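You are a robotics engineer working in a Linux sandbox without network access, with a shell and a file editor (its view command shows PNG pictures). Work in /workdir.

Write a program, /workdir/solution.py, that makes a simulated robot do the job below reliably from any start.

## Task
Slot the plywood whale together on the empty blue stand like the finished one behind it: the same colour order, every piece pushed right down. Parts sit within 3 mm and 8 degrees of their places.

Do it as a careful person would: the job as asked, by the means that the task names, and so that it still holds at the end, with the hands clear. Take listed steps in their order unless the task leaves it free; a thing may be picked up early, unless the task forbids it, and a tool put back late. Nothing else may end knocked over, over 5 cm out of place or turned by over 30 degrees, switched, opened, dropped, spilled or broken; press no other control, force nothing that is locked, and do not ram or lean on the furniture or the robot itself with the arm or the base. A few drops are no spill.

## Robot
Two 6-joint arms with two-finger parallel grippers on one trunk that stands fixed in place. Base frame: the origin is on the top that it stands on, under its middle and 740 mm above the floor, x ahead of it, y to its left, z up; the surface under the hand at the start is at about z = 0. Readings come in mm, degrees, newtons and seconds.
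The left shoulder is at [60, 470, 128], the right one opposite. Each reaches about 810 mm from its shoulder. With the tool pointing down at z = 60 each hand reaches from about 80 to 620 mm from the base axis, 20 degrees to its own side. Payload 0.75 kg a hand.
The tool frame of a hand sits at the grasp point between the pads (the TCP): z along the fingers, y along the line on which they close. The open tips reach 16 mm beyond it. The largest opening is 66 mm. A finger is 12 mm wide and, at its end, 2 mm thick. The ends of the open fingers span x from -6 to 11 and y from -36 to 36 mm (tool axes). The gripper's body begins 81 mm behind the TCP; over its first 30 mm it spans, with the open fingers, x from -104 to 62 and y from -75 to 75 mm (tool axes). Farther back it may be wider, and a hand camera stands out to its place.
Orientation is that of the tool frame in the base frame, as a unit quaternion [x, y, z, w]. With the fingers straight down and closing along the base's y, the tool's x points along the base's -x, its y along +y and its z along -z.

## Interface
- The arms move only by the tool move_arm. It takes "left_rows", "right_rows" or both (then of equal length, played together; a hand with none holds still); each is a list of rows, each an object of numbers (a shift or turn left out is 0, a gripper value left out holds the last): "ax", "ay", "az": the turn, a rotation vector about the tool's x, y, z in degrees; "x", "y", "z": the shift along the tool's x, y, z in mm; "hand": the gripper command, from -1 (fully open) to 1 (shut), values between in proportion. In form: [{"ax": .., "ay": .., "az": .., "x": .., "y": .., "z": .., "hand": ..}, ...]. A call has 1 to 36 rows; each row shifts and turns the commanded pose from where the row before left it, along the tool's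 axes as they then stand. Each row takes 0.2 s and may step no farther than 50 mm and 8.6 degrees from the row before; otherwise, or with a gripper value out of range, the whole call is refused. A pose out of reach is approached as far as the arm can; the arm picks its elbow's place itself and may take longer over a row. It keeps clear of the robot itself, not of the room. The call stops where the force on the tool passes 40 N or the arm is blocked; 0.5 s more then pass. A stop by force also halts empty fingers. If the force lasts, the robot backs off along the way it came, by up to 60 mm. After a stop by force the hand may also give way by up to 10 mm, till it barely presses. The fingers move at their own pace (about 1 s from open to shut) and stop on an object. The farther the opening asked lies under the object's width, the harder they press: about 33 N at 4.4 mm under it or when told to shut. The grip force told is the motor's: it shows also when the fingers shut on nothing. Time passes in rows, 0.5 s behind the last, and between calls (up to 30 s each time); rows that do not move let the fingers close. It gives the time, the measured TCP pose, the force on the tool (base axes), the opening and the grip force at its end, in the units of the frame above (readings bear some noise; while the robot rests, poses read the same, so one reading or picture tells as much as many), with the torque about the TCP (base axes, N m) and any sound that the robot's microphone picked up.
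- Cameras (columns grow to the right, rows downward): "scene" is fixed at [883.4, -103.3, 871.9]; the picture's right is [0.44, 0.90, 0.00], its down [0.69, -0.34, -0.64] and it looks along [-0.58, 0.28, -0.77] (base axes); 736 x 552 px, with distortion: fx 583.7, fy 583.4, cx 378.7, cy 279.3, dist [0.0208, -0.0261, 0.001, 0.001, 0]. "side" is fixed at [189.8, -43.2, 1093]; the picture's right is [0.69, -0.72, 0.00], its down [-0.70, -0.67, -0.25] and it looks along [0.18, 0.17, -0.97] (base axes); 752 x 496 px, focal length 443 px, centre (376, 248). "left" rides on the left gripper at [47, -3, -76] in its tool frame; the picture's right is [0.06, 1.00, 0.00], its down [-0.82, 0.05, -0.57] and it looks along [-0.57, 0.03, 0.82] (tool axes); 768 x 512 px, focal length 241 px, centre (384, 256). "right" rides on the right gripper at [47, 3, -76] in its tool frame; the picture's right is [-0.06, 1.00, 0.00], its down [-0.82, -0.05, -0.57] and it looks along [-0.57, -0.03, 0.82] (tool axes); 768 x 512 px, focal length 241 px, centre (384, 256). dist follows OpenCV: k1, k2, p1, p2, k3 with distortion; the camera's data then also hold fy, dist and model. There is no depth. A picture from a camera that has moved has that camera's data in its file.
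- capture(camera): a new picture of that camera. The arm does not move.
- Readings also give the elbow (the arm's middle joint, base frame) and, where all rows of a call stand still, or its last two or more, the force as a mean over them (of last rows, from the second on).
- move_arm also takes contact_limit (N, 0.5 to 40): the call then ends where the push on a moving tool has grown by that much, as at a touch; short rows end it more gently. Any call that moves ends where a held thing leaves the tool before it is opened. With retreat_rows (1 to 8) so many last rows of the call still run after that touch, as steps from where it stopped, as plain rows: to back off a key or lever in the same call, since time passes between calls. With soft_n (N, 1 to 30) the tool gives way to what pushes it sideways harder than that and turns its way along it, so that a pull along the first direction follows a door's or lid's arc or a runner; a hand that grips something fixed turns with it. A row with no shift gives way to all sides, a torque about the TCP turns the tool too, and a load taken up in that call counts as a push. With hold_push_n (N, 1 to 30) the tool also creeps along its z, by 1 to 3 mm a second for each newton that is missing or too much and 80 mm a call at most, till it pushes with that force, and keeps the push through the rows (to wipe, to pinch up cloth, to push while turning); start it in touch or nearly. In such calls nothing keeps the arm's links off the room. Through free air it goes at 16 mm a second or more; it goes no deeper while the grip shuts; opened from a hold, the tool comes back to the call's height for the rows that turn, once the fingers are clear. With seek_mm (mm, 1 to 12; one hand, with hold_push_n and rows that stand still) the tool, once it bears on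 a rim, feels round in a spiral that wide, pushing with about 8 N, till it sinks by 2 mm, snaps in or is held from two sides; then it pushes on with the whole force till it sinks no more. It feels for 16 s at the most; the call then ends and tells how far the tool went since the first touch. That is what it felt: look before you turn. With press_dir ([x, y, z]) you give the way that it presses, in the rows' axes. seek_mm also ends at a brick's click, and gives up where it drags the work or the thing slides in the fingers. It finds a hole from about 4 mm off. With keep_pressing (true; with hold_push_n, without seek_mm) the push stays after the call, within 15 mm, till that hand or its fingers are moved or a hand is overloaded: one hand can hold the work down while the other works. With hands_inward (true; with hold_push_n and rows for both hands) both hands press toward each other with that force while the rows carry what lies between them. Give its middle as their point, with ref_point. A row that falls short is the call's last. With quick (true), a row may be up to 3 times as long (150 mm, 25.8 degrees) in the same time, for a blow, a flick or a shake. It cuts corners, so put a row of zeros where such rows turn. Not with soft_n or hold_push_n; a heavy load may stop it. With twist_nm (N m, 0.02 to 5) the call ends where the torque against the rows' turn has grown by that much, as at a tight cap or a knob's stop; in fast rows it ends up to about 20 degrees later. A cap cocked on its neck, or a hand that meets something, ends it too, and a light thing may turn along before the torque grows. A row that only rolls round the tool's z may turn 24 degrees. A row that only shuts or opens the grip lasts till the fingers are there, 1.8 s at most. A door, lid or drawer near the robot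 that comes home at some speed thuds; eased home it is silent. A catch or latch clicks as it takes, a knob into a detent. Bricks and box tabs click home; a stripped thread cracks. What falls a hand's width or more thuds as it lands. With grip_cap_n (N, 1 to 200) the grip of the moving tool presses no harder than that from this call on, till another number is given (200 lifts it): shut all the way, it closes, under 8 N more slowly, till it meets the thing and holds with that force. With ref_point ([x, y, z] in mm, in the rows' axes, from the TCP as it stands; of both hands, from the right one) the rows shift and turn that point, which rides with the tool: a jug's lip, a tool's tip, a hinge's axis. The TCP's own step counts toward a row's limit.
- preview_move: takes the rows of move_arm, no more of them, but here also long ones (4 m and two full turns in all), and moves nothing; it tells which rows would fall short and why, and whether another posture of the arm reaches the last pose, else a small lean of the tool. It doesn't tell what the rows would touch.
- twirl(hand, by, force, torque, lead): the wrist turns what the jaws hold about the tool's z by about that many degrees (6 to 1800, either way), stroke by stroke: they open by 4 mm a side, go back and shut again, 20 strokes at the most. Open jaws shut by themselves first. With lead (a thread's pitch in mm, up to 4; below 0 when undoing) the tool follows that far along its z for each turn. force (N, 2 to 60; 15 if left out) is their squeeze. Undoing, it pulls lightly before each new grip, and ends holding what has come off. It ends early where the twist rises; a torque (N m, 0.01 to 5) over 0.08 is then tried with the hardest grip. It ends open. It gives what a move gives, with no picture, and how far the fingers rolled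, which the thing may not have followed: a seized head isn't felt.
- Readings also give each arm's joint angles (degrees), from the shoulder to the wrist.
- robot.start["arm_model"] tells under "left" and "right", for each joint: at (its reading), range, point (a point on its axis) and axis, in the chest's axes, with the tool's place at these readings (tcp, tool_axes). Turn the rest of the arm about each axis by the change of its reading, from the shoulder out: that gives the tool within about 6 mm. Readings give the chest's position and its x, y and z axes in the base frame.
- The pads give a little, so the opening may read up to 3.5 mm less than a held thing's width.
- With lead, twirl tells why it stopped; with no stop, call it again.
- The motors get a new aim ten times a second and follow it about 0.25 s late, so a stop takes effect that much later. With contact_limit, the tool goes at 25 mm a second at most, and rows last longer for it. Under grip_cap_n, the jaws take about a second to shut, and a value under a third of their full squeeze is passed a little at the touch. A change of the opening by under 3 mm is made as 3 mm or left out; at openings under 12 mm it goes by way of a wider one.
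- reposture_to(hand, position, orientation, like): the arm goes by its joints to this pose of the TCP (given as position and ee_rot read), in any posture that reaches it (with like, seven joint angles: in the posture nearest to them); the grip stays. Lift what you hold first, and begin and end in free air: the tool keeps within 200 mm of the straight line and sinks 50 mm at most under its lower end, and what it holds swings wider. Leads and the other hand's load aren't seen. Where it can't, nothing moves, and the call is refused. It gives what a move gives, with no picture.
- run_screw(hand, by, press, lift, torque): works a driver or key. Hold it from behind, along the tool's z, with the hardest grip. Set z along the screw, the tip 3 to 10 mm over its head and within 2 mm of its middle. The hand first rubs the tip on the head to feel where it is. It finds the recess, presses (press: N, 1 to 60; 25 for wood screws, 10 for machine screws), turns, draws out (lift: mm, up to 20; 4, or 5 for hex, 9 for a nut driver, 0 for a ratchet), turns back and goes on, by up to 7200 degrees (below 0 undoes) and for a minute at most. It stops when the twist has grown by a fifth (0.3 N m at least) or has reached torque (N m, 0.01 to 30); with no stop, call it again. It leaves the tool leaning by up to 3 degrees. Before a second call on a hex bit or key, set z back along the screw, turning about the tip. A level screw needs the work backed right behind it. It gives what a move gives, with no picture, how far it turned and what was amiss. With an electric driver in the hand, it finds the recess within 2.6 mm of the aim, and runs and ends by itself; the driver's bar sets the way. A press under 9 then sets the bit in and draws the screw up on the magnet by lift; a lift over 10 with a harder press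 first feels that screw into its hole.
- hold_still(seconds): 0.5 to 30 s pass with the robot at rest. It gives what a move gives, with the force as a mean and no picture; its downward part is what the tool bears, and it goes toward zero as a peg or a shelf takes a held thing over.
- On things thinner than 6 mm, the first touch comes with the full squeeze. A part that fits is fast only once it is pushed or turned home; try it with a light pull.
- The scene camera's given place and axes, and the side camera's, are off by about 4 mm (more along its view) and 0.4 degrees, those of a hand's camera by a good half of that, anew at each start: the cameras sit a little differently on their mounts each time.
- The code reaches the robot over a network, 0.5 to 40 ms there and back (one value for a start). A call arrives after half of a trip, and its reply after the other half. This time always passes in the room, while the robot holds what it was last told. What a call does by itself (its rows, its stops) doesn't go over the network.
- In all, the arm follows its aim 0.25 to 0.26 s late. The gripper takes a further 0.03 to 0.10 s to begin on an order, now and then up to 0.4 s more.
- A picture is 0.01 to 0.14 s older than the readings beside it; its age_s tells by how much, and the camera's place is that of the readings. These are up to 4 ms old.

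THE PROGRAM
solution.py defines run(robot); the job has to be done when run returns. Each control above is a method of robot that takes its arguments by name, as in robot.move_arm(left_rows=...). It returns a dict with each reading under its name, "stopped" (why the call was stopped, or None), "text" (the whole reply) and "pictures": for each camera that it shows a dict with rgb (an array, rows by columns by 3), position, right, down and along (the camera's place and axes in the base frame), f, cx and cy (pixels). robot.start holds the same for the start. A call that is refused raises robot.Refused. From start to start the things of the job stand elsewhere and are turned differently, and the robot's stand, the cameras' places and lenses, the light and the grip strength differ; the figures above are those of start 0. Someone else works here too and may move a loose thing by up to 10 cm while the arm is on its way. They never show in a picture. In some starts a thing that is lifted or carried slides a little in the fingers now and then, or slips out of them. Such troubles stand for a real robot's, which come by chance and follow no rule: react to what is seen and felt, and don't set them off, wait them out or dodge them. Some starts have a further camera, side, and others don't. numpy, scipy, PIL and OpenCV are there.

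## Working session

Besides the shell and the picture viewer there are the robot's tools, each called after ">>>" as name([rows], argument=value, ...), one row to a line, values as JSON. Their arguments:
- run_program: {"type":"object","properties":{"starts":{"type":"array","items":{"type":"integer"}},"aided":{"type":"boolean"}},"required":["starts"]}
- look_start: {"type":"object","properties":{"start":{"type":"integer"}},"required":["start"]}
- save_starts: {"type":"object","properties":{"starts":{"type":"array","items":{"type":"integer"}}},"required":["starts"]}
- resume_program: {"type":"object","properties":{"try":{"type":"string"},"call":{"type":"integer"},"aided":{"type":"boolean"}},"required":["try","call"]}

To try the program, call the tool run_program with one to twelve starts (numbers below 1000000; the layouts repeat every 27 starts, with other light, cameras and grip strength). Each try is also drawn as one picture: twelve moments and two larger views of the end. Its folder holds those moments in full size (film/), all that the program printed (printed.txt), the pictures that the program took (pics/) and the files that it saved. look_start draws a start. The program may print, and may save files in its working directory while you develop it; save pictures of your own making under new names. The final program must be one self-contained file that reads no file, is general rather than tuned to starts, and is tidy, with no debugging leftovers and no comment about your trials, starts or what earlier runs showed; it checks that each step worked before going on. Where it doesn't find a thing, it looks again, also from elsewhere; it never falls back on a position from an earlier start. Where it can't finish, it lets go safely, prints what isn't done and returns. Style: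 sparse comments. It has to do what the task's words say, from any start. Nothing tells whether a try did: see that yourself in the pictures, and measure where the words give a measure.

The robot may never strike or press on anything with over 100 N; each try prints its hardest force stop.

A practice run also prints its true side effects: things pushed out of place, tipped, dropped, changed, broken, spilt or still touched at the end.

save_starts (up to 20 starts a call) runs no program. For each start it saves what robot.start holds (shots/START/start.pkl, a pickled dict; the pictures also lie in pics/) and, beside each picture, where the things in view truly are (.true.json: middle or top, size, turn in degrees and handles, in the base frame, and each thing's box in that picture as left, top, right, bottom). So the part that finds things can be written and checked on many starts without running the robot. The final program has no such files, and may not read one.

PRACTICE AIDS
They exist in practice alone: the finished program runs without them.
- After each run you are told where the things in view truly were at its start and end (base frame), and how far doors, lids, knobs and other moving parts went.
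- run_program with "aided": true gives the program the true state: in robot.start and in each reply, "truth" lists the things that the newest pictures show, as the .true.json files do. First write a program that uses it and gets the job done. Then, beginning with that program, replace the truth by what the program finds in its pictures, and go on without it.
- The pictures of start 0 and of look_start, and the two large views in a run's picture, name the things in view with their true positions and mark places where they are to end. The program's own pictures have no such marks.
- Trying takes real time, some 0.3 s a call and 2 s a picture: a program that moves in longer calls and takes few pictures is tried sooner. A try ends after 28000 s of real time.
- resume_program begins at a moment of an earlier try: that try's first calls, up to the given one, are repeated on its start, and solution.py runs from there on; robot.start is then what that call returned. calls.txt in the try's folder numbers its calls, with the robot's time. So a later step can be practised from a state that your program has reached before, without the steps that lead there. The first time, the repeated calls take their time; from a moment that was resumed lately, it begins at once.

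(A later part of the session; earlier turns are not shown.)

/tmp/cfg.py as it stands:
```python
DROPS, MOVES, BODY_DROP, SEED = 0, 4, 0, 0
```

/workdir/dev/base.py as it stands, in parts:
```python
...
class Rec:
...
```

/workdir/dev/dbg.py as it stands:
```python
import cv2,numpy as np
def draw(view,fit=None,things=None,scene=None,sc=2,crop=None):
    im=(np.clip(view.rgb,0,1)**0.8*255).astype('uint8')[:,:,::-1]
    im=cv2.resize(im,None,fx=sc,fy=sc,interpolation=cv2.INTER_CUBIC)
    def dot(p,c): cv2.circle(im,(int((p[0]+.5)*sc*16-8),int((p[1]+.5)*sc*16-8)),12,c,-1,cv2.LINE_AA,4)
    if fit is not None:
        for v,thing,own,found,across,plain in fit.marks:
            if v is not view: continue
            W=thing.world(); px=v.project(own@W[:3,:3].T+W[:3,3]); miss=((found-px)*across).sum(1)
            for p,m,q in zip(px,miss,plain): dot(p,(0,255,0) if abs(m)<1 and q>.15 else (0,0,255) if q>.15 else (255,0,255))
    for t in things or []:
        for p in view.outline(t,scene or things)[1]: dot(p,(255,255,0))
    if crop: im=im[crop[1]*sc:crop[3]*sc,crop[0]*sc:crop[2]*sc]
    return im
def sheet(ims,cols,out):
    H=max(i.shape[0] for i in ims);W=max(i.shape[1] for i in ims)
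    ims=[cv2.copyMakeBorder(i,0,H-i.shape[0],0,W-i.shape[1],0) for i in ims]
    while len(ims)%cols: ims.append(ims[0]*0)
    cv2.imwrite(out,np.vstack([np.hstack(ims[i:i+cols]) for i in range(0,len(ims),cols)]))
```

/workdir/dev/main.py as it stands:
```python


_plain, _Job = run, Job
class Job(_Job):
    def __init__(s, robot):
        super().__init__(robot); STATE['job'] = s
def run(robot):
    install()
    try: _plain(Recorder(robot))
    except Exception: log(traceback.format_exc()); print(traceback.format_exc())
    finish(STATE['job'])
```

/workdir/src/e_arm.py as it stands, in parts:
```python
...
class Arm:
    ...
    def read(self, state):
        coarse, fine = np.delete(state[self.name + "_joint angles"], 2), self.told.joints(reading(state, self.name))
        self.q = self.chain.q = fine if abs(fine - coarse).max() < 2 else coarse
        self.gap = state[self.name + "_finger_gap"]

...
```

```bash
cd /workdir; awk '$1>=264 && $1<=296' runs/019_start10/log.txt | grep -v "sweep\|try " | cut -c1-190; echo;  awk '$1>=183 && $1<=192 || $1>=396 && $1<=412' runs/019_start13/log.txt | grep -v "sweep\|try " | cut -c1-190; python3 - <<'E'
exec(open('dev/base.py').read())
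r=Rec('019_start13'); last=None
for i,(n,k,rep,p) in enumerate(r.log):
    for t in rep.get('truth',[]):
        if 'block' in t['name'] and t['centre'][1]>0:
            if last!=t['centre']: print(i+1,t['centre'])
            last=t['centre']
E
```

```text
264      > r 6 free miss [ 0.1 -0.3  0. ] [-0.09 -0.19  0.12  0.05 -0.13  0.02] gap 21.7 F [ 1. -1.  1.] q [100 -28 147 -35  55  89]
264     grip 0.0
265      gap 4.9 29.6
266     > r 6 push miss [ 0.2 -0.5 -1.3] [-0.06  0.05  0.21 -0.02 -0.17 -0.03] gap 4.9 F [-0.  3. -1.] q [100 -30 144 -32  59  85]
267     > r 4 free miss [ 0.1 -0.9 -0.1] [-0.01 -0.3   0.21  0.02 -0.06 -0.1 ] gap 4.9 F [ 2. -2. -2.] q [100 -33 139 -30  66  80]
267   plan orange rib
267    0.3s right 30@17,86 w6 None  
267   CHAOS move stand [ 17.3  -89.86] 3.42210200715358
267   insert right orange rib
268     > r 20 free miss [ 0.3 -0.1 -0.8] [-0.1   0.08  0.02  0.11  0.04 -0.1 ] gap 4.9 F [ 0.  0. -1.] q [ 93   2  87 -30  96  98]
268    watch left orange rib
269      > l 25 free miss [-0.3  0.4  1.2] [ 0.01 -0.28  0.17  0.01 -0.13  0.26] gap 66.0 F [-3.  2. -0.] q [ 49  21 101  83  70  49]
271     forget stand
271     look le ri 1.5s chi 0 ora 0.86/279
271          orange rib sup 0.86/279 [-0.4 -0.1 -0.   0.1  0.1  0. ]
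271    STUCK the stand has moved
271   recover
271    grip 0.0
272     gap 4.9 30.0
272    park left
273      > l 27 free miss [ 0.7 -0.  -1.6] [-0.01  0.34  0.02 -0.01  0.04 -0.24] gap 66.0 F [ 1. -0.  0.] q [  5 -35 115   0  80   0]
273    park right
274      > r 31 free miss [-0.   0.8 -0.1] [-0.05  0.04 -0.01  0.3   0.02 -0.06] gap 4.9 F [1. 1. 1.] q [  5 -35 115   0  80   0]
274    park left
274   survey orange rib
275     look sc 1.4s chi 6 rai 0.81/129 blo 0.82/261 blo 0.97/167 mod 0.83/601
275          orange rib sup 0.00/0 [-0.4 -0.1 -0.   0.1  0.1  0. ]
275     1.2s missing [] colours True slots True
275   plan orange rib
275    0.3s right 30@17,86 w6 None  
275   insert right orange rib
276     > r 31 free miss [ 0.5  0.  -1.8] [ 0.03  0.17  0.18 -0.24  0.    0.03] gap 4.9 F [ 0. -5. -4.] q [ 96  23  58 -31 106  99]
276    watch left orange rib
277      > l 23 free miss [ 1.9 -1.1  0.8] [ 0.    0.1  -0.46 -0.43 -0.11  0.24] gap 66.0 F [ 2. -2. -0.] q [ 54   7 105  54  64  42]
279     look le ri 0.5s chi 3 sta 0.86/1184 ora 0.87/277
279          orange rib off [ -0.16   0.39 120.32   0.24   0.71  -0.2 ] sd [0.2 0.2 0.3 0.2 0.3 0.3] sup 0.87/277 in right hand [ 1.  -0.  -0.3  0.2 -0.4  0.1] lean -0.0
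280     > r 5 free miss [-0.   0.4  0.8] [ 0.01 -0.19  0.12  0.02 -0.32  0.06] gap 4.9 F [-1.  8.  3.] q [ 95  22  62 -29 102 100]
282     look le ri 0.4s chi 4 sta 0.86/1234 ora 0.93/311
282          orange rib off [ -0.37  -0.81 104.93  -0.3    0.4    0.08] sd [0.2 0.2 0.3 0.2 0.2 0.3] sup 0.93/311 in right hand [ 1.4 -0.  -0.1  0.2 -0.8  0.1] lean -0.0
283     > r 2 free miss [-0.4 -0.4  0.8] [ 0.03 -0.06 -0.09  0.06  0.14 -0.02] gap 4.9 F [-1.  2.  1.] q [ 95  22  62 -29 102 100]
284     > r 5 push miss [ 0.2  0.5 -1. ] [ 0.02  0.11  0.06 -0.11 -0.13  0.08] gap 4.9 F [-0.  4.  1.] q [ 95  22  64 -29 100 101]
285     look le 0.3s chi 1 sta 0.79/545 ora 0.97/187
285          orange rib off [-0.26  0.05 91.56  0.33  0.29  0.09] sd [0.3 0.5 0.5 0.4 0.3 0.5] sup 0.97/187 in right hand [ 1.6 -0.1 -0.3  0.5 -0.9 -0.1] lean -0.0
286     > r 9 push miss [0.1 1.  0.3] [ 0.01  0.18 -0.31 -0.11  0.08 -0.12] gap 4.9 F [0. 4. 1.] q [ 95  22  71 -28  94 105]
288     look le ri 0.5s chi 5 sta 0.86/1401 ora 0.85/267
288          orange rib off [ 0.03 -1.62 54.17 -0.48 -0.2   0.39] sd [0.4 0.2 0.3 0.2 0.4 0.3] sup 0.85/267 in right hand [ 2.5 -0.2  2.   0.  -0.7 -0.1] lean -0.0
289     > r 2 free miss [0.4 0.3 0. ] [-0.06 -0.04  0.05  0.01 -0.15  0.22] gap 4.9 F [ 0.  0. -1.] q [ 95  22  71 -28  94 105]
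290     > r 4 push miss [-0.  0.  1.] [-0.01 -0.03 -0.17  0.05  0.15  0.13] gap 4.9 F [ 2. -4. -2.] q [ 95  22  72 -28  94 106]
291     > r 4 push miss [0.1 0.2 1.1] [ 0.    0.07 -0.3  -0.05  0.26 -0.13] gap 4.9 F [-0.  5.  3.] q [ 95  22  73 -28  92 106]
292     look le 0.2s chi 2 sta 0.78/526 ora 0.94/118
292          orange rib off [ 0.38  1.   39.23  0.58 -0.43  0.29] sd [0.5 0.7 0.4 0.5 0.4 0.6] sup 0.94/118 in right hand [ 2.7 -0.3  2.4  0.3 -0.2 -0.6] lean -0.1
293     > r 5 push miss [-0.4  0.1  0.3] [-0.    0.05 -0.17  0.13  0.15 -0.28] gap 4.9 F [-1.  3.  2.] q [ 95  22  75 -29  91 108]
294     > r 5 push miss [-0.2 -0.3  0.9] [-0.03 -0.03 -0.18  0.17  0.26 -0.13] gap 4.9 F [-0. -0. -0.] q [ 95  23  77 -29  89 109]
295     > r 5 push miss [-0.4  0.1  0.8] [-0.01  0.04 -0.27  0.18  0.25 -0.25] gap 4.9 F [-1.  4.  1.] q [ 95  23  78 -29  87 109]
296     > r 5 push miss [ 0.2 -0.1  0.9] [-0.04 -0.11 -0.02  0.05  0.04 -0.31] gap 4.9 F [-2.  6.  3.] q [ 95  23  80 -29  86 110]

183     look le ri 0.3s chi 7 sta 0.85/1207
183          blue rib off [-0.28  0.04 -1.97  0.02 -1.57  0.26] sd [0.3 0.2 0.4 0.2 0.4 0.5] sup 0.84/152 in body  lean -2.0
183  fit green rib
183   plan green rib
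183    0.4s left 40@-17,68 w6 None  
183   CHAOS move block [53.82 17.11] 3.9555388673444547
183   pick left green rib
185     > l 38 free miss [-0.2  1.1  1.7] [ 0.05 -0.33 -0.24  0.22  0.43 -0.29] gap 66.0 F [ 1.  0. -0.] q [115 -39 141 -39  87 105]
187     look le sc 3.3s chi 6 blo 0.90/201 sta 0.84/512 rai 0.87/244 blo 0.79/383 mod 0.77/979
187          green rib sup 0.82/88 
187    STUCK the green rib has moved
187   recover
187    park left
188      > l 22 free miss [-0.  -0.3 -0.4] [-0.13  0.03  0.05  0.25 -0.02 -0.37] gap 66.0 F [-1. -2. -2.] q [  5 -35 115   0  80   0]
188    park right
189      > r 28 free miss [ 1.5  0.4 -0.3] [-0.24  0.16  0.01  0.37 -0.34 -0.36] gap 13.8 F [5. 1. 3.] q [  5 -35 115   0  80   0]
189    park left
189    park right
189   plan green rib
189    0.5s left 40@-17,68 w6 None  
189   pick left green rib
190     > l 23 free miss [ 0.7 -0.2 -0.9] [-0.4   0.24 -0.01  0.11 -0.1  -0.33] gap 66.0 F [-2.  1.  0.] q [127 -32 137 -37  89 113]
192     look le sc 0.5s chi 3 blo 0.91/227 sta 0.81/381 rai 0.89/72 blo 0.81/490 mod 0.76/588
192          green rib sup 1.00/95 
192    grip 22.0
396     look le ri 0.6s chi 8 sta 0.85/1376
396          spout off [ 0.04 -0.5  -0.37  0.31  0.16 -0.09] sd [0.2 0.2 0.3 0.2 0.3 0.3] sup 0.93/266 in body  lean -0.2
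396  fit tail
396   plan tail
396    0.4s left 60@-32,65 w6 None  
396   CHAOS move block [ 38.45 -64.12] 1.7884128984761762
396   pick left tail
396    park right
398      > r 38 free miss [-0.5  0.5 -0.4] [-0.15  0.08 -0.03  0.34  0.22 -0.15] gap 14.3 F [-0.  0. -0.] q [  5 -35 115   0  80   0]
400     > l 48 free miss [0.7 0.4 0.5] [-0.05 -0.07  0.06 -0.07  0.11  0.08] gap 66.0 F [ 1.  0. -1.] q [124  -6 130 -56  86 126]
402     look le sc 6.9s chi 10 blo 0.88/100 sta 0.72/877 rai 0.88/112 blo 0.95/98 mod 0.79/783
402          tail sup 1.00/48 
402    STUCK the tail has moved
402   recover
402    park left
403      > l 28 free miss [-1.2  0.3 -1.7] [-0.06 -0.18  0.4   0.02 -0.05  0.29] gap 66.0 F [-0. -0. -1.] q [  5 -35 115   0  80   0]
403    park right
403    park left
403    park right
403   plan tail
403    0.6s left 60@-32,65 w6 None  
403   pick left tail
404     > l 30 free miss [-1.   0.6  0.7] [ 0.23 -0.02 -0.16  0.15  0.26 -0.02] gap 66.0 F [-2. -1.  0.] q [140  -9 132 -48  95 133]
406     look le sc 0.5s chi 3 blo 0.89/103 sta 0.76/725 rai 0.91/100 blo 0.89/271 mod 0.80/685
406          tail sup 0.84/95 
406    grip 22.0
407     gap 21.7 0.0
408     > l 11 free miss [0.8 1.1 0.1] [ 0.06 -0.26  0.27  0.08 -0.02  0.06] gap 21.7 F [ 2.  1. -1.] q [141   1 139 -49  84 145]
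409     look le 3.0s chi 1 blo 0.00/0 sta 0.63/361 rai 0.96/75 blo 0.79/270 mod 0.52/261
409          tail sup 0.88/84 
409    take left tail
410      > l 5 free miss [ 0.2 -0.8  0.8] [-0.08 -0.06 -0.04 -0.22  0.07  0.11] gap 21.7 F [2. 2. 1.] q [137   2 140 -52  81 146]
411      > l 5 free miss [-0.1 -0.1 -0. ] [ 0.03  0.31 -0.16  0.03  0.27  0.09] gap 21.7 F [ 0. -1. -1.] q [134   3 142 -54  78 147]
411     grip 0.0
412      gap 5.1 33.2
1 [87.0, 210.0, 11.0]
73 [87.0, 211.0, 11.0]
199 [88.0, 211.0, 11.0]
399 [75.0, 201.0, 11.0]
400 [76.0, 198.0, 11.0]
```

```bash
cd /workdir; awk '$1>=84 && $1<=128' runs/019_start13/log.txt | grep -v "sweep\|try " | cut -c1-175 | sed 's/ q \[.*//; s/ \[[^]]*\] gap/ gap/'; grep -n "fit spout" runs/016_start21/log.txt
```

```text
 84      > r 5 free miss [-1.1  0.   0.4] gap 22.6 F [2. 3. 1.]
 84     grip 0.0
 85      gap 4.8 33.7
 85    grip 20.8
 86     gap 20.8 0.1
 87     > l 6 free miss [ 1.  -0.3 -1.3] gap 20.8 F [ 1. -1. -1.]
 87   plan purple rib
 87    0.3s right 50@17,45 w6 None  
 87   insert right purple rib
 88     > r 32 free miss [-1.1  0.8  0.2] gap 4.8 F [ 0.  0. -0.]
 88    watch left purple rib
 88     grip 66.0
 89      gap 66.0 0.1
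 90      > l 32 free miss [1.1 1.  0.5] gap 66.0 F [ 2. -3. -0.]
 92     look le ri 0.7s chi 3 sta 0.85/882 pur 0.67/232
 92          purple rib off [ 0.76 -0.99 88.31 -0.03 -0.38 -0.45] sd [0.5 0.2 0.3 0.2 1.2 0.4] sup 0.67/232 in right hand [ 0.1  0.  -0.3  0.4  0.5  0.1] lean 0.0
 93     > r 5 free miss [-0.1 -0.2  0. ] gap 4.8 F [0. 0. 0.]
 95     look le ri 0.3s chi 3 sta 0.84/899 pur 0.87/236
 95          purple rib off [ 0.01  0.23 69.94  0.44  0.77 -0.04] sd [0.4 0.2 0.3 0.2 0.7 0.4] sup 0.87/236 in right hand [ 1.   0.1 -0.4  0.5 -0.4  0.1] lean 0.0
 96     > r 5 push miss [-0.2  0.1 -1. ] gap 4.8 F [-0.  1. -0.]
 97     look le 0.4s chi 0 sta 0.70/244 pur 0.75/133
 97          purple rib off [ 1.01  0.26 57.44  0.19 -0.33  0.07] sd [0.6 0.7 0.4 0.6 0.9 0.7] sup 0.75/133 in right hand [ 1.   0.1 -0.8  0.6  0.   0. ] lean -0.1
 98     > r 5 push miss [ 0.5 -0.4 -0.3] gap 4.8 F [ 0. -1.  0.]
100     look le ri 0.3s chi 2 sta 0.87/901 pur 0.81/170
100          purple rib off [ 0.77 -0.1  37.53 -0.1  -1.64  0.2 ] sd [0.5 0.2 0.3 0.2 0.7 0.5] sup 0.81/170 in right hand [ 1.6  0.1 -0.3  0.3  1.5 -0. ] lean -0.1
101     > r 5 push miss [2.8 0.1 3.7] gap 4.8 F [ 0. -3.  3.]
102     > r 6 push miss [ 3.8  0.5 12.1] gap 5.0 F [-4. -4. 15.]
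103     look le 0.6s chi 4 sta 0.68/252 pur 0.71/98
103          purple rib off [-2.96 -0.94 32.84 -0.41  3.09  0.25] sd [0.6 0.7 0.3 0.7 0.8 0.8] sup 0.71/98 in right hand [ 1.5  0.1 -0.4  0.4  1.4 -0. ] lean -2.0
104     > r 3 push miss [-0.1  0.5 -0.4] gap 4.8 F [-1.  2. -1.]
106     look le ri 0.7s chi 4 sta 0.58/911 pur 0.83/179
106          purple rib off [-2.46  0.   39.57  0.25  1.09 -0.02] sd [0.5 0.2 0.3 0.2 0.7 0.5] sup 0.83/179 in right hand [ 1.1  0.1 -0.9  0.8  0.3 -0.3] lean -1.9
107     > r 2 free miss [ 1.   0.2 -0.5] gap 4.8 F [-1.  4.  0.]
108     > r 4 push miss [3.  0.3 5.3] gap 4.8 F [-1. -0.  5.]
109     look le 0.4s chi 3 sta 0.68/263 pur 0.76/96
109          purple rib off [-1.6   0.01 32.52  0.03 -0.72  0.37] sd [0.5 0.7 0.3 0.7 0.8 0.8] sup 0.76/96 in right hand [ 1.5  0.1 -0.4  0.9  1.6 -0.3] lean -1.7
110     > r 3 push miss [2.2 0.2 2.6] gap 4.8 F [ 0. -0. -0.]
112     look le ri 0.8s chi 5 sta 0.72/868 pur 0.78/185
112          purple rib off [-4.33  0.33 42.54 -0.65  1.42 -0.24] sd [0.6 0.2 0.3 0.2 0.9 0.4] sup 0.78/185 in right hand [ 1.2  0.1 -0.8  0.8  0.  -0.2] lean -1.5
113     > r 3 free miss [ 1.5 -0.2  0.1] gap 4.8 F [-1.  4.  0.]
114     > r 2 free miss [ 2.8 -1.  -1.4] gap 4.8 F [-0.  2.  0.]
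115     > r 2 free miss [ 0.9 -0.4  0.1] gap 4.8 F [0. 2. 0.]
116     > r 4 push miss [2.3 0.4 4.9] gap 4.8 F [-2. -1.  6.]
117     look le 0.6s chi 4 sta 0.69/246 pur 0.72/102
117          purple rib off [-1.74 -0.36 32.5   0.09 -1.81  0.5 ] sd [0.5 0.7 0.3 0.7 0.7 0.7] sup 0.72/102 in right hand [ 1.7  0.1 -0.8  0.8  1.9 -0.2] lean -0.5
118     > r 3 push miss [-0.2 -0.3 -0.4] gap 4.8 F [ 1. -3.  1.]
120     look le ri 0.2s chi 2 sta 0.80/921 pur 0.75/185
120          purple rib off [-0.31  0.17 38.83 -0.05  0.55  0.08] sd [0.5 0.2 0.3 0.2 0.8 0.5] sup 0.75/185 in right hand [ 1.8  0.1 -1.   0.8  1.1 -0.2] lean -0.4
121     > r 5 push miss [-0.5  0.1  0.2] gap 4.8 F [-3.  3.  1.]
122     > r 5 push miss [-0.4  0.1  0.6] gap 4.8 F [ 0. -1.  0.]
123     look le 0.4s chi 1 sta 0.69/266 pur 0.78/73
123          purple rib off [ 0.49 -0.39 20.27 -0.16  1.24 -0.11] sd [0.5 0.7 0.4 0.7 0.8 0.8] sup 0.78/73 in right hand [ 2.3  0.1 -0.9  0.9  0.4 -0.2] lean -0.8
124     > r 5 push miss [-0.   0.3  0.4] gap 4.8 F [-2.  3.  0.]
125     > r 6 push miss [-0.2  1.   2.8] gap 4.8 F [-1. -3.  3.]
126     look le 0.4s chi 2 sta 0.67/278 pur 0.85/65
126          purple rib off [ 1.06 -0.7  -1.99 -0.11 -0.22  0.14] sd [0.6 0.9 0.4 0.9 0.9 1. ] sup 0.85/65 in right hand [ 2.4  0.1 -0.2  1.   1.6 -0.3] lean -1.3
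127     > r 1 push miss [-0.  -0.   0.2] gap 4.8 F [-0. -2.  0.]
127    grip 14.0
128     gap 13.8 0.1
477:300  fit spout
```

```bash
cd /workdir; ls; wc -l src/*.py; ls dev; cat dev/mk.sh; cat dev/mkc.sh; cat dev/chaos.py
```

```text
__pycache__
dev
pics
runs
shots
solution.py
src
start0
   55 src/a_geom.py
  112 src/b_shape.py
   65 src/c_kit.py
  405 src/d_vision.py
  348 src/e_arm.py
  119 src/f_plan.py
  173 src/g_cell.py
  268 src/h_survey.py
  356 src/i_job.py
 1901 total
a.png
b.png
ba.py
base.py
bodyP.npy
build.sh
c.png
c1.py
c2.py
c3.py
chaos.py
colstat.py
d1.py
d2.py
dbg.py
ed.py
exp1.py
exp2.py
exp3.py
exp4.py
exp5.py
f1.py
k1.py
k2.py
k3.py
k4.py
k_008_start17.pkl
k_008_start22.pkl
k_008_start3.pkl
lib0.py
lib1.py
m.py
main.py
mast.py
mk.sh
mkc.sh
mock.py
mock0.py
mont.py
q1.py
s1.py
s2.py
s3.py
s4.py
s5.py
sheet.py
sl.py
src_old
src_v2
src_v3
src_v4
src_v5
src_v6
src_v7
sum.py
t1.py
t2.py
t3.py
t4.py
t5.py
tab.py
tr.py
trace.py
v1.py
v2.py
v3.py
v4.py
v5.py
v6.py
watchdog.py
zoom.py
#!/bin/bash
cd /workdir; dev/build.sh ${1:-3000} src/[a-i]_*.py dev/trace.py dev/main.py
#!/bin/bash
# mkc.sh drops moves [bodydrop] [seed]
cd /workdir; echo "DROPS, MOVES, BODY_DROP, SEED = $1, $2, ${3:-0}, ${4:-0}" > /tmp/cfg.py; dev/build.sh 5000 src/[a-i]_*.py dev/trace.py /tmp/cfg.py dev/chaos.py dev/main.py


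# ---- practice only: staged drops and displaced beliefs
CHAOS = {'rng': None, 'drops': {}, 'moves': {}}
class Recorder(Recorder):
    def __getattr__(s, name):
        plain = super().__getattr__(name)
        if name != 'move_arm': return plain
        def call(**k):
            job = STATE['job']; key = next(iter(k)); rows = k[key]; arm = job.arms[key.startswith('r')]; rng = CHAOS['rng']
            if arm.load is not None and arm.other.load is None and arm.load.name in CHAOS['drops'] and 'hand' not in rows[0] and not arm.load.meshed():
                CHAOS['drops'][arm.load.name] -= len(rows)
                if CHAOS['drops'][arm.load.name] < 0:
                    cut = max(1, len(rows) + CHAOS['drops'].pop(arm.load.name))
                    r = plain(**{key: rows[:cut]}); log('CHAOS drop', arm.load.name, r[arm.name + '_position'])
                    plain(**{key: [{'hand': 1 - (arm.gap + 7) / 33}]}); r = dict(plain(**{key: [{'hand': 1.0}]})); r['stopped'] = 'staged drop'
                    return r
            return plain(**k)
        return call
def displaced(name):
    f = getattr(Job, name)
    def g(job, arm, part, *a):
        if CHAOS['moves'].pop((name, part.name), None):
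            rng = CHAOS['rng']; root = job.stand if name == 'insert' else part.parent or part
            d = unit(rng.normal(size=2)) * rng.uniform(30, 100); p = root.pose[:2, 3]; yaw = rng.normal(0, 10)
            root.pose = shift(*(p + d)) @ turn('z', yaw) @ shift(*-p) @ root.pose; log('CHAOS move', root.name, d, yaw)
        return f(job, arm, part, *a)
    setattr(Job, name, g)
_install = install
def install():
    _install(); displaced('pick'); displaced('insert')
_init = Job.__init__
def init(job, robot):
    _init(job, robot); rng = CHAOS['rng'] = np.random.default_rng(int(abs(robot.start['pictures']['scene']['position'][0]) * 1000) + SEED)
    names = [p.name for p in job.parts]
    CHAOS['drops'] = {n: int(rng.integers(12, 60)) for n in rng.choice(names[1:] if not BODY_DROP else names[:1], DROPS, replace=False)}
    CHAOS['moves'] = {(rng.choice(['pick', 'insert']), n): 1 for n in rng.choice(names, MOVES, replace=False)}
    log('CHAOS', CHAOS['drops'], list(CHAOS['moves']))
Job.__init__ = init
```

```bash
cd /workdir; cat src/i_job.py
```

```text
# ---------------------------------------------------------------- the job

Step = namedtuple("Step", "arm grasp place seat")
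LET_GO = 14.0


def attempt(step, *arguments):
    """Runs a step; tells and gives what kept it from working."""
    try:
        step(*arguments)
    except Stuck as trouble:
        print(trouble)
        return trouble
    return None


class Job(Table):
    """Builds the whale: one hand holds a part while the other's camera watches it go in."""

    def plan(self, part):
        """The next step on the cheapest way of the part to a seat, if there is one."""
        room, here, holder = self.room(but=part), part.world(), self.holder(part)
        holds = list(itertools.product(self.arms, part.pinches))
        if holder is None:
            grasps = part.pinches + (part.rims + part.edges if part.parent is None else [])
            starts = [(pick_strain(arm, here, g, room), arm, g) for arm, g in itertools.product(self.arms, grasps)]
        else:
            starts = [(0, holder, Grasp(-4, inv(part.pose), PLY if holder.gap < 2 * PLY else holder.gap))]
            holds += [starts[0][1:]] if holder.gap < 2 * PLY else []
        ends = []
        for (arm, g), seat in itertools.product(holds, part.seats):
            T = part.host.world() @ seat @ g.frame
            cost = strain(arm, [T, T @ BACK_OFF, shift(z=part.entry + 22) @ T], LET_GO, room, 2 if g.price >= 0 else -1)
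            if np.isfinite(cost):
                ends.append((cost + g.price, arm, g, seat))
        for cost, arm, last, seat in cheapest(ends, 2):
            ends += [(cost + 25 + g.price, arm.other, g, None) for g in part.pinches + part.rims if crowding(g, last) < 5]
        routes = [(first + last + 8 * (a is not b), a, g, b, h, seat) for first, a, g in starts if np.isfinite(first)
                  for last, b, h, seat in ends if a is not b or (g is h and seat is not None)]
        routes = [(cost + (0 if a is b else crowding(g, h)), a, g, b, h, seat) for cost, a, g, b, h, seat in cheapest(routes, 1500)]
        for _, a, g, b, h, seat in cheapest(routes, 200):
            if a is b:
                return Step(a, g, None, seat)
            place = meeting_place(a, g, b, h, room, self.rng)
            if place is not None:
                return Step(a, g, None, seat) if holder is None else Step(b, h, place, seat)
        return None

    def watch(self, arm, part, poses):
        """Brings the free arm to where its camera best sees the part at these poses."""
        holder = arm.other
        postures = np.nan_to_num(holder.chain.joints(np.array(poses) @ inv(part.pose)))
        foot = np.mean([T[:3, 3] for T in poses], axis=0) + [0, 0, 15]
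        q, cameras = viewpoints(arm, foot, self.rng, 4000, (150, 320), (15, 65))
        rays = foot - cameras[:, :3, 3]
        cost = (np.linalg.norm(rays, axis=1) / 100 - 2.5 * abs(unit(rays) @ poses[0][:3, 1])
                + np.linalg.norm((q - arm.q) * EFFORT, axis=1) / 150)
        room, order = self.room(arm, balls=map(holder.balls, postures)), np.argsort(cost)
        order = order[room.clearance(*arm.chain.balls(q[order], hand_balls(WIDE)), far=30) > 24][:25]
        if not len(order):
            raise Stuck(f"no view of the {part.name}")
        others = [t for t in self.scene if t is not part]
        for k, (T, posture) in itertools.product(order, zip(poses, postures)):
            eye = self.blind_eye(arm, cameras[k], [self.fixtures, holder.balls(posture, hand_balls(PLY))])
            ghost = Thing("ghost", pose=T, shape=part.shape)
            own, _, across, _ = eye.outline(ghost, others + [ghost])
            J = eye.slopes(ghost, own, across)[1]
            cov = np.linalg.inv(J.T @ J / 4 + np.diag(1 / np.square([4, 1, 4, 1, 5, 1])))
            cost[k] += 5 * np.sqrt(cov.diagonal() @ [1, 0, 1, 0, 1, 0]) / len(poses)
        arm.open_to(WIDE)
        self.go_to_any(arm, q[order[np.argsort(cost[order])]])

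    def confirm(self, cameras, thing, *subjects):
        """Looks, and gives up the step unless the thing, and a held subject, show about where they were."""
        before, loads = thing.world(), [arm.load for arm in self.arms if arm.load is not None]
        for load in loads:
            self.belief.loosen(load, *self.slack(load))
        fit = self.look(cameras, *subjects)[1]
        move = to_vec(inv(before) @ thing.world())
        if thing not in self.scene or np.linalg.norm(move[:3]) > 14 or np.linalg.norm(move[3:]) > 8:
            raise Stuck(f"the {thing.name} has moved")
        for each in [thing, *loads]:
            share, count = fit.support(*self.group(each))
            if share < 0.3 and count > 25:
                if each not in loads:
                    self.forget(each)
                raise Stuck(f"the {each.name} isn't where it was")

    def take(self, arm, part, grasp):
        """From just in front of the part: moves in and shuts."""
        arm.line(part.world() @ grasp.frame @ shift(z=-16))
        arm.settle(part.world() @ grasp.frame @ shift(z=-16), PAD, 2.5 if grasp.width == PLY else 1.5)
        arm.line(part.world() @ grasp.frame, 4, free=grasp.width == PLY)
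        arm.settle(part.world() @ grasp.frame, PAD, 1.5 if grasp.width == PLY else 4, 2)
        miss = to_vec(inv(arm.pose() @ shift(*PAD)) @ part.world() @ grasp.frame @ shift(*PAD))
        arm.grip(0)
        if not -4 < arm.gap - grasp.width < 2.5:
            arm.grip(opening(grasp.width))
            raise Stuck(f"the {part.name} isn't in the fingers")
        pad = grasp.frame @ shift(*PAD)
        pose = shift(*PAD) @ from_vec(miss * [1, 0, 1, 0, 1, 0]) @ inv(pad)
        self.belief.put(part, arm.hand, pose, IN_HAND if grasp.width == PLY else BY_EDGES, pad)
        arm.load = part

    def pick(self, arm, part, grasp):
        source, T = part.parent, part.world() @ grasp.frame
        arm.open_to(WIDE)
        over, *others = arm.chain.joints(np.array([shift(z=70) @ T @ BACK_OFF, T @ BACK_OFF, T, shift(z=90) @ T]))
        self.make_room(arm, [over, *others])
        if joint_room(over) > 0 and self.room().clearance(*arm.chain.balls(over, arm.bulk())) > 15:
            self.go(arm, over)
        self.confirm([arm.camera, self.fixed[0]], part, *self.roots())
        arm.open_to(opening(grasp.width))
        self.go(arm, arm.chain.joints(part.world() @ grasp.frame @ BACK_OFF))
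        self.confirm([arm.camera], part, *self.roots())
        self.take(arm, part, grasp)
        if source is not part.host:
            for holder in self.holders:
                self.belief.loosen(holder, ON_TABLE * (source in (holder, None)))
            arm.line(shift(z=22) @ arm.pose(), 5, free=False)
            for _ in range(3):
                arm.line(shift(z=34) @ arm.pose(), 12)
                if self.gaps(arm, [arm.q])[0] > 3:
                    break

    def drag(self, part):
        """Slides a fallen part under the fingertips to where it can be grasped."""
        room, here, table = self.room(but=part), part.world(), self.table_top()
        solid = part.shape.in_space(part.shape.inner_points(2, 5), -PLY / 2 * np.sign(here[2, 1]))
        spot, balls = apply(here, solid[np.linalg.norm(solid - part.shape.middle, axis=1).argmin()]), part.shape.balls(here)
        things, ways = self.room(but=part, floor=-50), []
        for angle, length in itertools.product(range(0, 360, 20), (35, 60, 90, 130)):
            way = apply(turn("z", angle), (length, 0, 0))
            gaps = things.clearance(balls[:, :3] + np.linspace(0, way, 10)[:, None], balls[:, 3])
            if gaps.min() > min(gaps[0], 4) - 2 and cv2.pointPolygonTest(table, (spot + way)[:2].tolist(), True) > 10:
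                cost = min(pick_strain(arm, shift(*way) @ here, g, room) for arm in self.arms for g in part.edges if g.price == 8)
                ways.append((min(cost, 30) + length / 40 - gaps[-1] / 10, way))
        for _, way in cheapest(ways, 6) if abs(here[2, 1]) > 0.8 else []:
            hands = []
            for arm, azimuth, tilt, roll in itertools.product(self.arms, range(0, 360, 30), (15, 32, 48), range(0, 360, 90)):
                T = shift(*spot) @ turn("z", azimuth) @ turn("y", 180 - tilt) @ turn("z", roll) @ shift(-5.5, 0, -16)
                poses = [shift(*way * share) @ T @ move for share in (0, 0.5, 1) for move in (np.eye(4), BACK_OFF)]
                hands.append((strain(arm, poses, 0, room, 2) + tilt / 10, arm, T))
            cost, arm, T = min(hands, key=lambda option: option[0])
            if np.isfinite(cost):
                arm.open_to(0)
                self.go(arm, arm.chain.joints(T @ BACK_OFF))
                arm.line(T @ shift(z=-10))
                arm.line(shift(z=-3) @ T, 4, free=False)
                arm.line(shift(*way - [0, 0, 3]) @ T, 5, free=False)
                part.pose = shift(*way) @ here
                arm.line(arm.pose() @ BACK_OFF)
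                return self.forget(part)
        raise NotNow(f"the {part.name} is out of reach")

    def hand_over(self, part, taker, grasp, place):
        giver = taker.other
        self.park(taker)
        self.go(giver, giver.chain.joints(place @ inv(part.pose)))
        self.watch(taker, part, [part.world()])
        self.confirm([taker.camera], part, part)
        taker.open_to(opening(grasp.width))
        self.go(taker, taker.chain.joints(part.world() @ grasp.frame @ BACK_OFF), 15)
        self.confirm([taker.camera], part, part)
        self.take(taker, part, grasp)
        giver.load = None
        giver.grip(opening(giver.gap))
        giver.line(giver.pose() @ BACK_OFF, 8)

    def insert(self, arm, part, seat):
        def above(height):
            return part.host.world() @ shift(z=height) @ seat

        def hand(height):
            return above(height) @ inv(part.pose)

        def push(height):
            """Lowers the part by short steps as long as it follows, and looks how high it then is."""
            start = max(part.offset()[2], height)
            for z in np.linspace(start, height, int((start - height) / 13) + 2)[1:]:
                arm.line(hand(z), 3, free=False)
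                if part.offset()[2] > z + 4:
                    break
            self.touched(part)
            self.confirm([watcher.camera], self.stand, self.stand, part)
            return part.offset()[2]

        def pass_gate(top, bottom, free):
            arm.line(hand(top + 5), 5, free)
            self.confirm([watcher.camera, arm.camera], self.stand, self.stand, part)
            arm.settle(hand(top + 2.5), apply(part.pose, part.feet), 0.7 if part is self.body else 1.3, 6 if top == part.entry else 3)
            return push(bottom) < bottom + 3

        watcher = arm.other
        if not part.meshed():
            self.go(arm, arm.chain.joints(hand(part.entry + 22)))
        self.watch(watcher, part, [above(part.entry + 10), above(0)])
        self.confirm([watcher.camera, arm.camera], self.stand, self.stand, part)
        part.tumbled = False
        for top, bottom in part.gates:
            if part.offset()[2] > bottom + 3 and not any(pass_gate(top, bottom, top == part.entry and not k) for k in range(5)):
                raise Stuck(f"the {part.name} doesn't go in")
        for beyond, enough in ((4, 1.2), (8, 2.2), (11, 2.2)):
            if push(-beyond) < enough:
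                break
        self.leave_in_slot(arm)
        self.look([watcher.camera, arm.camera], self.stand)

    def touched(self, part):
        self.belief.loosen(self.stand, ON_TABLE * 0.7)
        if part is not self.body:
            self.belief.loosen(self.body, IN_STAND)

    def leave_in_slot(self, arm):
        part, height = arm.load, arm.load.offset()[2]
        arm.relax()
        self.belief.put(part, part.host, shift(z=height if height > 2.2 else 0) @ part.nearest_seat(), IN_SLOT)
        self.touched(part)
        arm.load = None
        arm.grip(LET_GO)
        arm.line(arm.pose() @ BACK_OFF, 8)

    def check_load(self, arm):
        part, arm.load = arm.load, None
        if part.parent is arm.hand:
            arm.grip(0)
            if arm.gap > EMPTY:
                arm.load = part
            else:
                self.forget(part)
                part.parent = None

    def withdraw(self, arm):
        """Gets a hand out into free air. A part that sticks in the whale is left there."""
        part, start = arm.load, arm.pose()
        if part is not None and part.meshed():
            if not part.caught():
                arm.line(shift(z=11) @ start, 3, free=False)
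                if arm.pose()[2, 3] > start[2, 3] + 6:
                    return arm.line(shift(z=part.entry + 20 - part.offset()[2]) @ arm.pose(), free=False)
                arm.line(start, 3, free=False)
            self.leave_in_slot(arm)
        else:
            goal = start @ BACK_OFF if part is None else shift(z=30) @ start
            now, then = self.gaps(arm, [arm.q, arm.chain.joints(goal)])
            if now < (12 if self.lost_at is None else 60) and then > now - 1:
                if part is None:
                    arm.open_to(max(arm.gap, LET_GO))
                arm.line(goal, free=False)

    def recover(self):
        for step, loaded in ((self.check_load, True), (self.withdraw, False), (self.withdraw, True),
                             (self.park, False), (self.park, True), (self.park, False)):
            for arm in self.arms:
                if (arm.load is not None) == loaded:
                    attempt(step, arm)

    def set_down(self, arm):
        """Lays the arm's load on a free spot of the table."""
        part, table = arm.load, self.table_top()
        room, things = self.room(arm, floor=0), self.room(arm, floor=-100)
        for lean, x, y, yaw in self.rng.uniform((-70, 0, -450, -180), (70, 450, 450, 180), (4000, 4)):
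            T = on_table(x, y, yaw) @ turn("x", lean) @ turn("y", 4 * yaw) @ shift(*-part.shape.middle)
            T[2, 3] += PLY - apply(T, part.shape.in_space(part.shape.poly))[:, 2].min()
            T, balls = T @ inv(part.pose), part.shape.balls(T)
            if (cv2.pointPolygonTest(table, (x, y), True) > 30 and things.clearance(balls[:, :3], balls[:, 3]) > 40
                    and np.isfinite(strain(arm, [T, T @ BACK_OFF, shift(z=150) @ T], opening(arm.gap), room, 4))):
                self.go(arm, arm.chain.joints(shift(z=150) @ T))
                arm.line(T, 8, free=False)
                self.forget(part)
                arm.load = part.parent = None
                arm.grip(opening(arm.gap))
                return arm.line(arm.pose() @ BACK_OFF)
        raise Stuck(f"no place to put the {part.name} down")

    def advance(self, part):
        """Takes the next step with the part, from wherever it is."""
        if len(self.questions(part)):
            return self.survey(part)
        step, holder = self.plan(part), self.holder(part)
        if step is None and part.parent is None:
            self.drag(part)
        elif step is None:
            raise (NotNow if holder is None else Stuck)(f"the {part.name} is out of reach")
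        elif holder is None:
            self.pick(step.arm, part, step.grasp)
        elif holder is step.arm:
            self.insert(holder, part, step.seat)
        else:
            self.hand_over(part, step.arm, step.grasp, step.place)

    def fit(self, part):
        """Takes one step after another, whatever became of the last, till the part is seated."""
        for _ in range(20):
            if part in self.scene and part.seated():
                return
            trouble = attempt(self.advance, part)
            if trouble is not None:
                self.recover()
            if isinstance(trouble, NotNow):
                break
        for arm in self.arms:
            if arm.load is not None:
                self.set_down(arm)

    def inspect(self):
        """Measures anew, from both hands, how each part sits."""
        for arm in self.arms:
            postures, cameras = self.free_viewpoints(arm, apply(self.stand.world(), (0, 0, 90)), (220, 300))
            if len(postures):
                arm.open_to(WIDE)
                self.go_to_any(arm, postures[np.argsort(cameras[:, 2, 3] + 0.3 * np.linalg.norm((postures - arm.q) * EFFORT, axis=1))], 30)
        for part in self.parts:
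            if part.parent is part.host:
                self.belief.loosen(part, IN_STAND if part is self.body else IN_SLOT)
        self.look([arm.camera for arm in self.arms], self.stand)

    def insist(self, step, *arguments):
        for _ in range(2):
            if attempt(step, *arguments) is None:
                return
            self.recover()
        step(*arguments)

    def build(self):
        for arm in self.arms:
            attempt(arm.rise_if_stretched)
            self.insist(self.park, arm)
        self.insist(self.find_kit)
        for arm in self.arms:
            self.insist(self.calibrate, arm)
        for _ in range(3):
            for part in [self.body, *self.ribs[::-1], self.spout, self.tail]:
                if self.missing(self.holders):
                    self.insist(self.survey)
                if part is self.body or self.body.seated():
                    self.fit(part)
            self.insist(self.inspect)
            if not self.undone():
                return

    def undone(self):
        return [part.name for part in self.parts if not (part in self.scene and part.seated())]


def run(robot):
    job = Job(robot)
    if attempt(job.build) is not None:
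        job.recover()
    for arm in job.arms:
        if arm.load is not None:
            attempt(job.set_down, arm)
        attempt(job.park, arm)
    print("Not in place: " + ", ".join(job.undone()) if job.undone() else "The whale is finished.")
```

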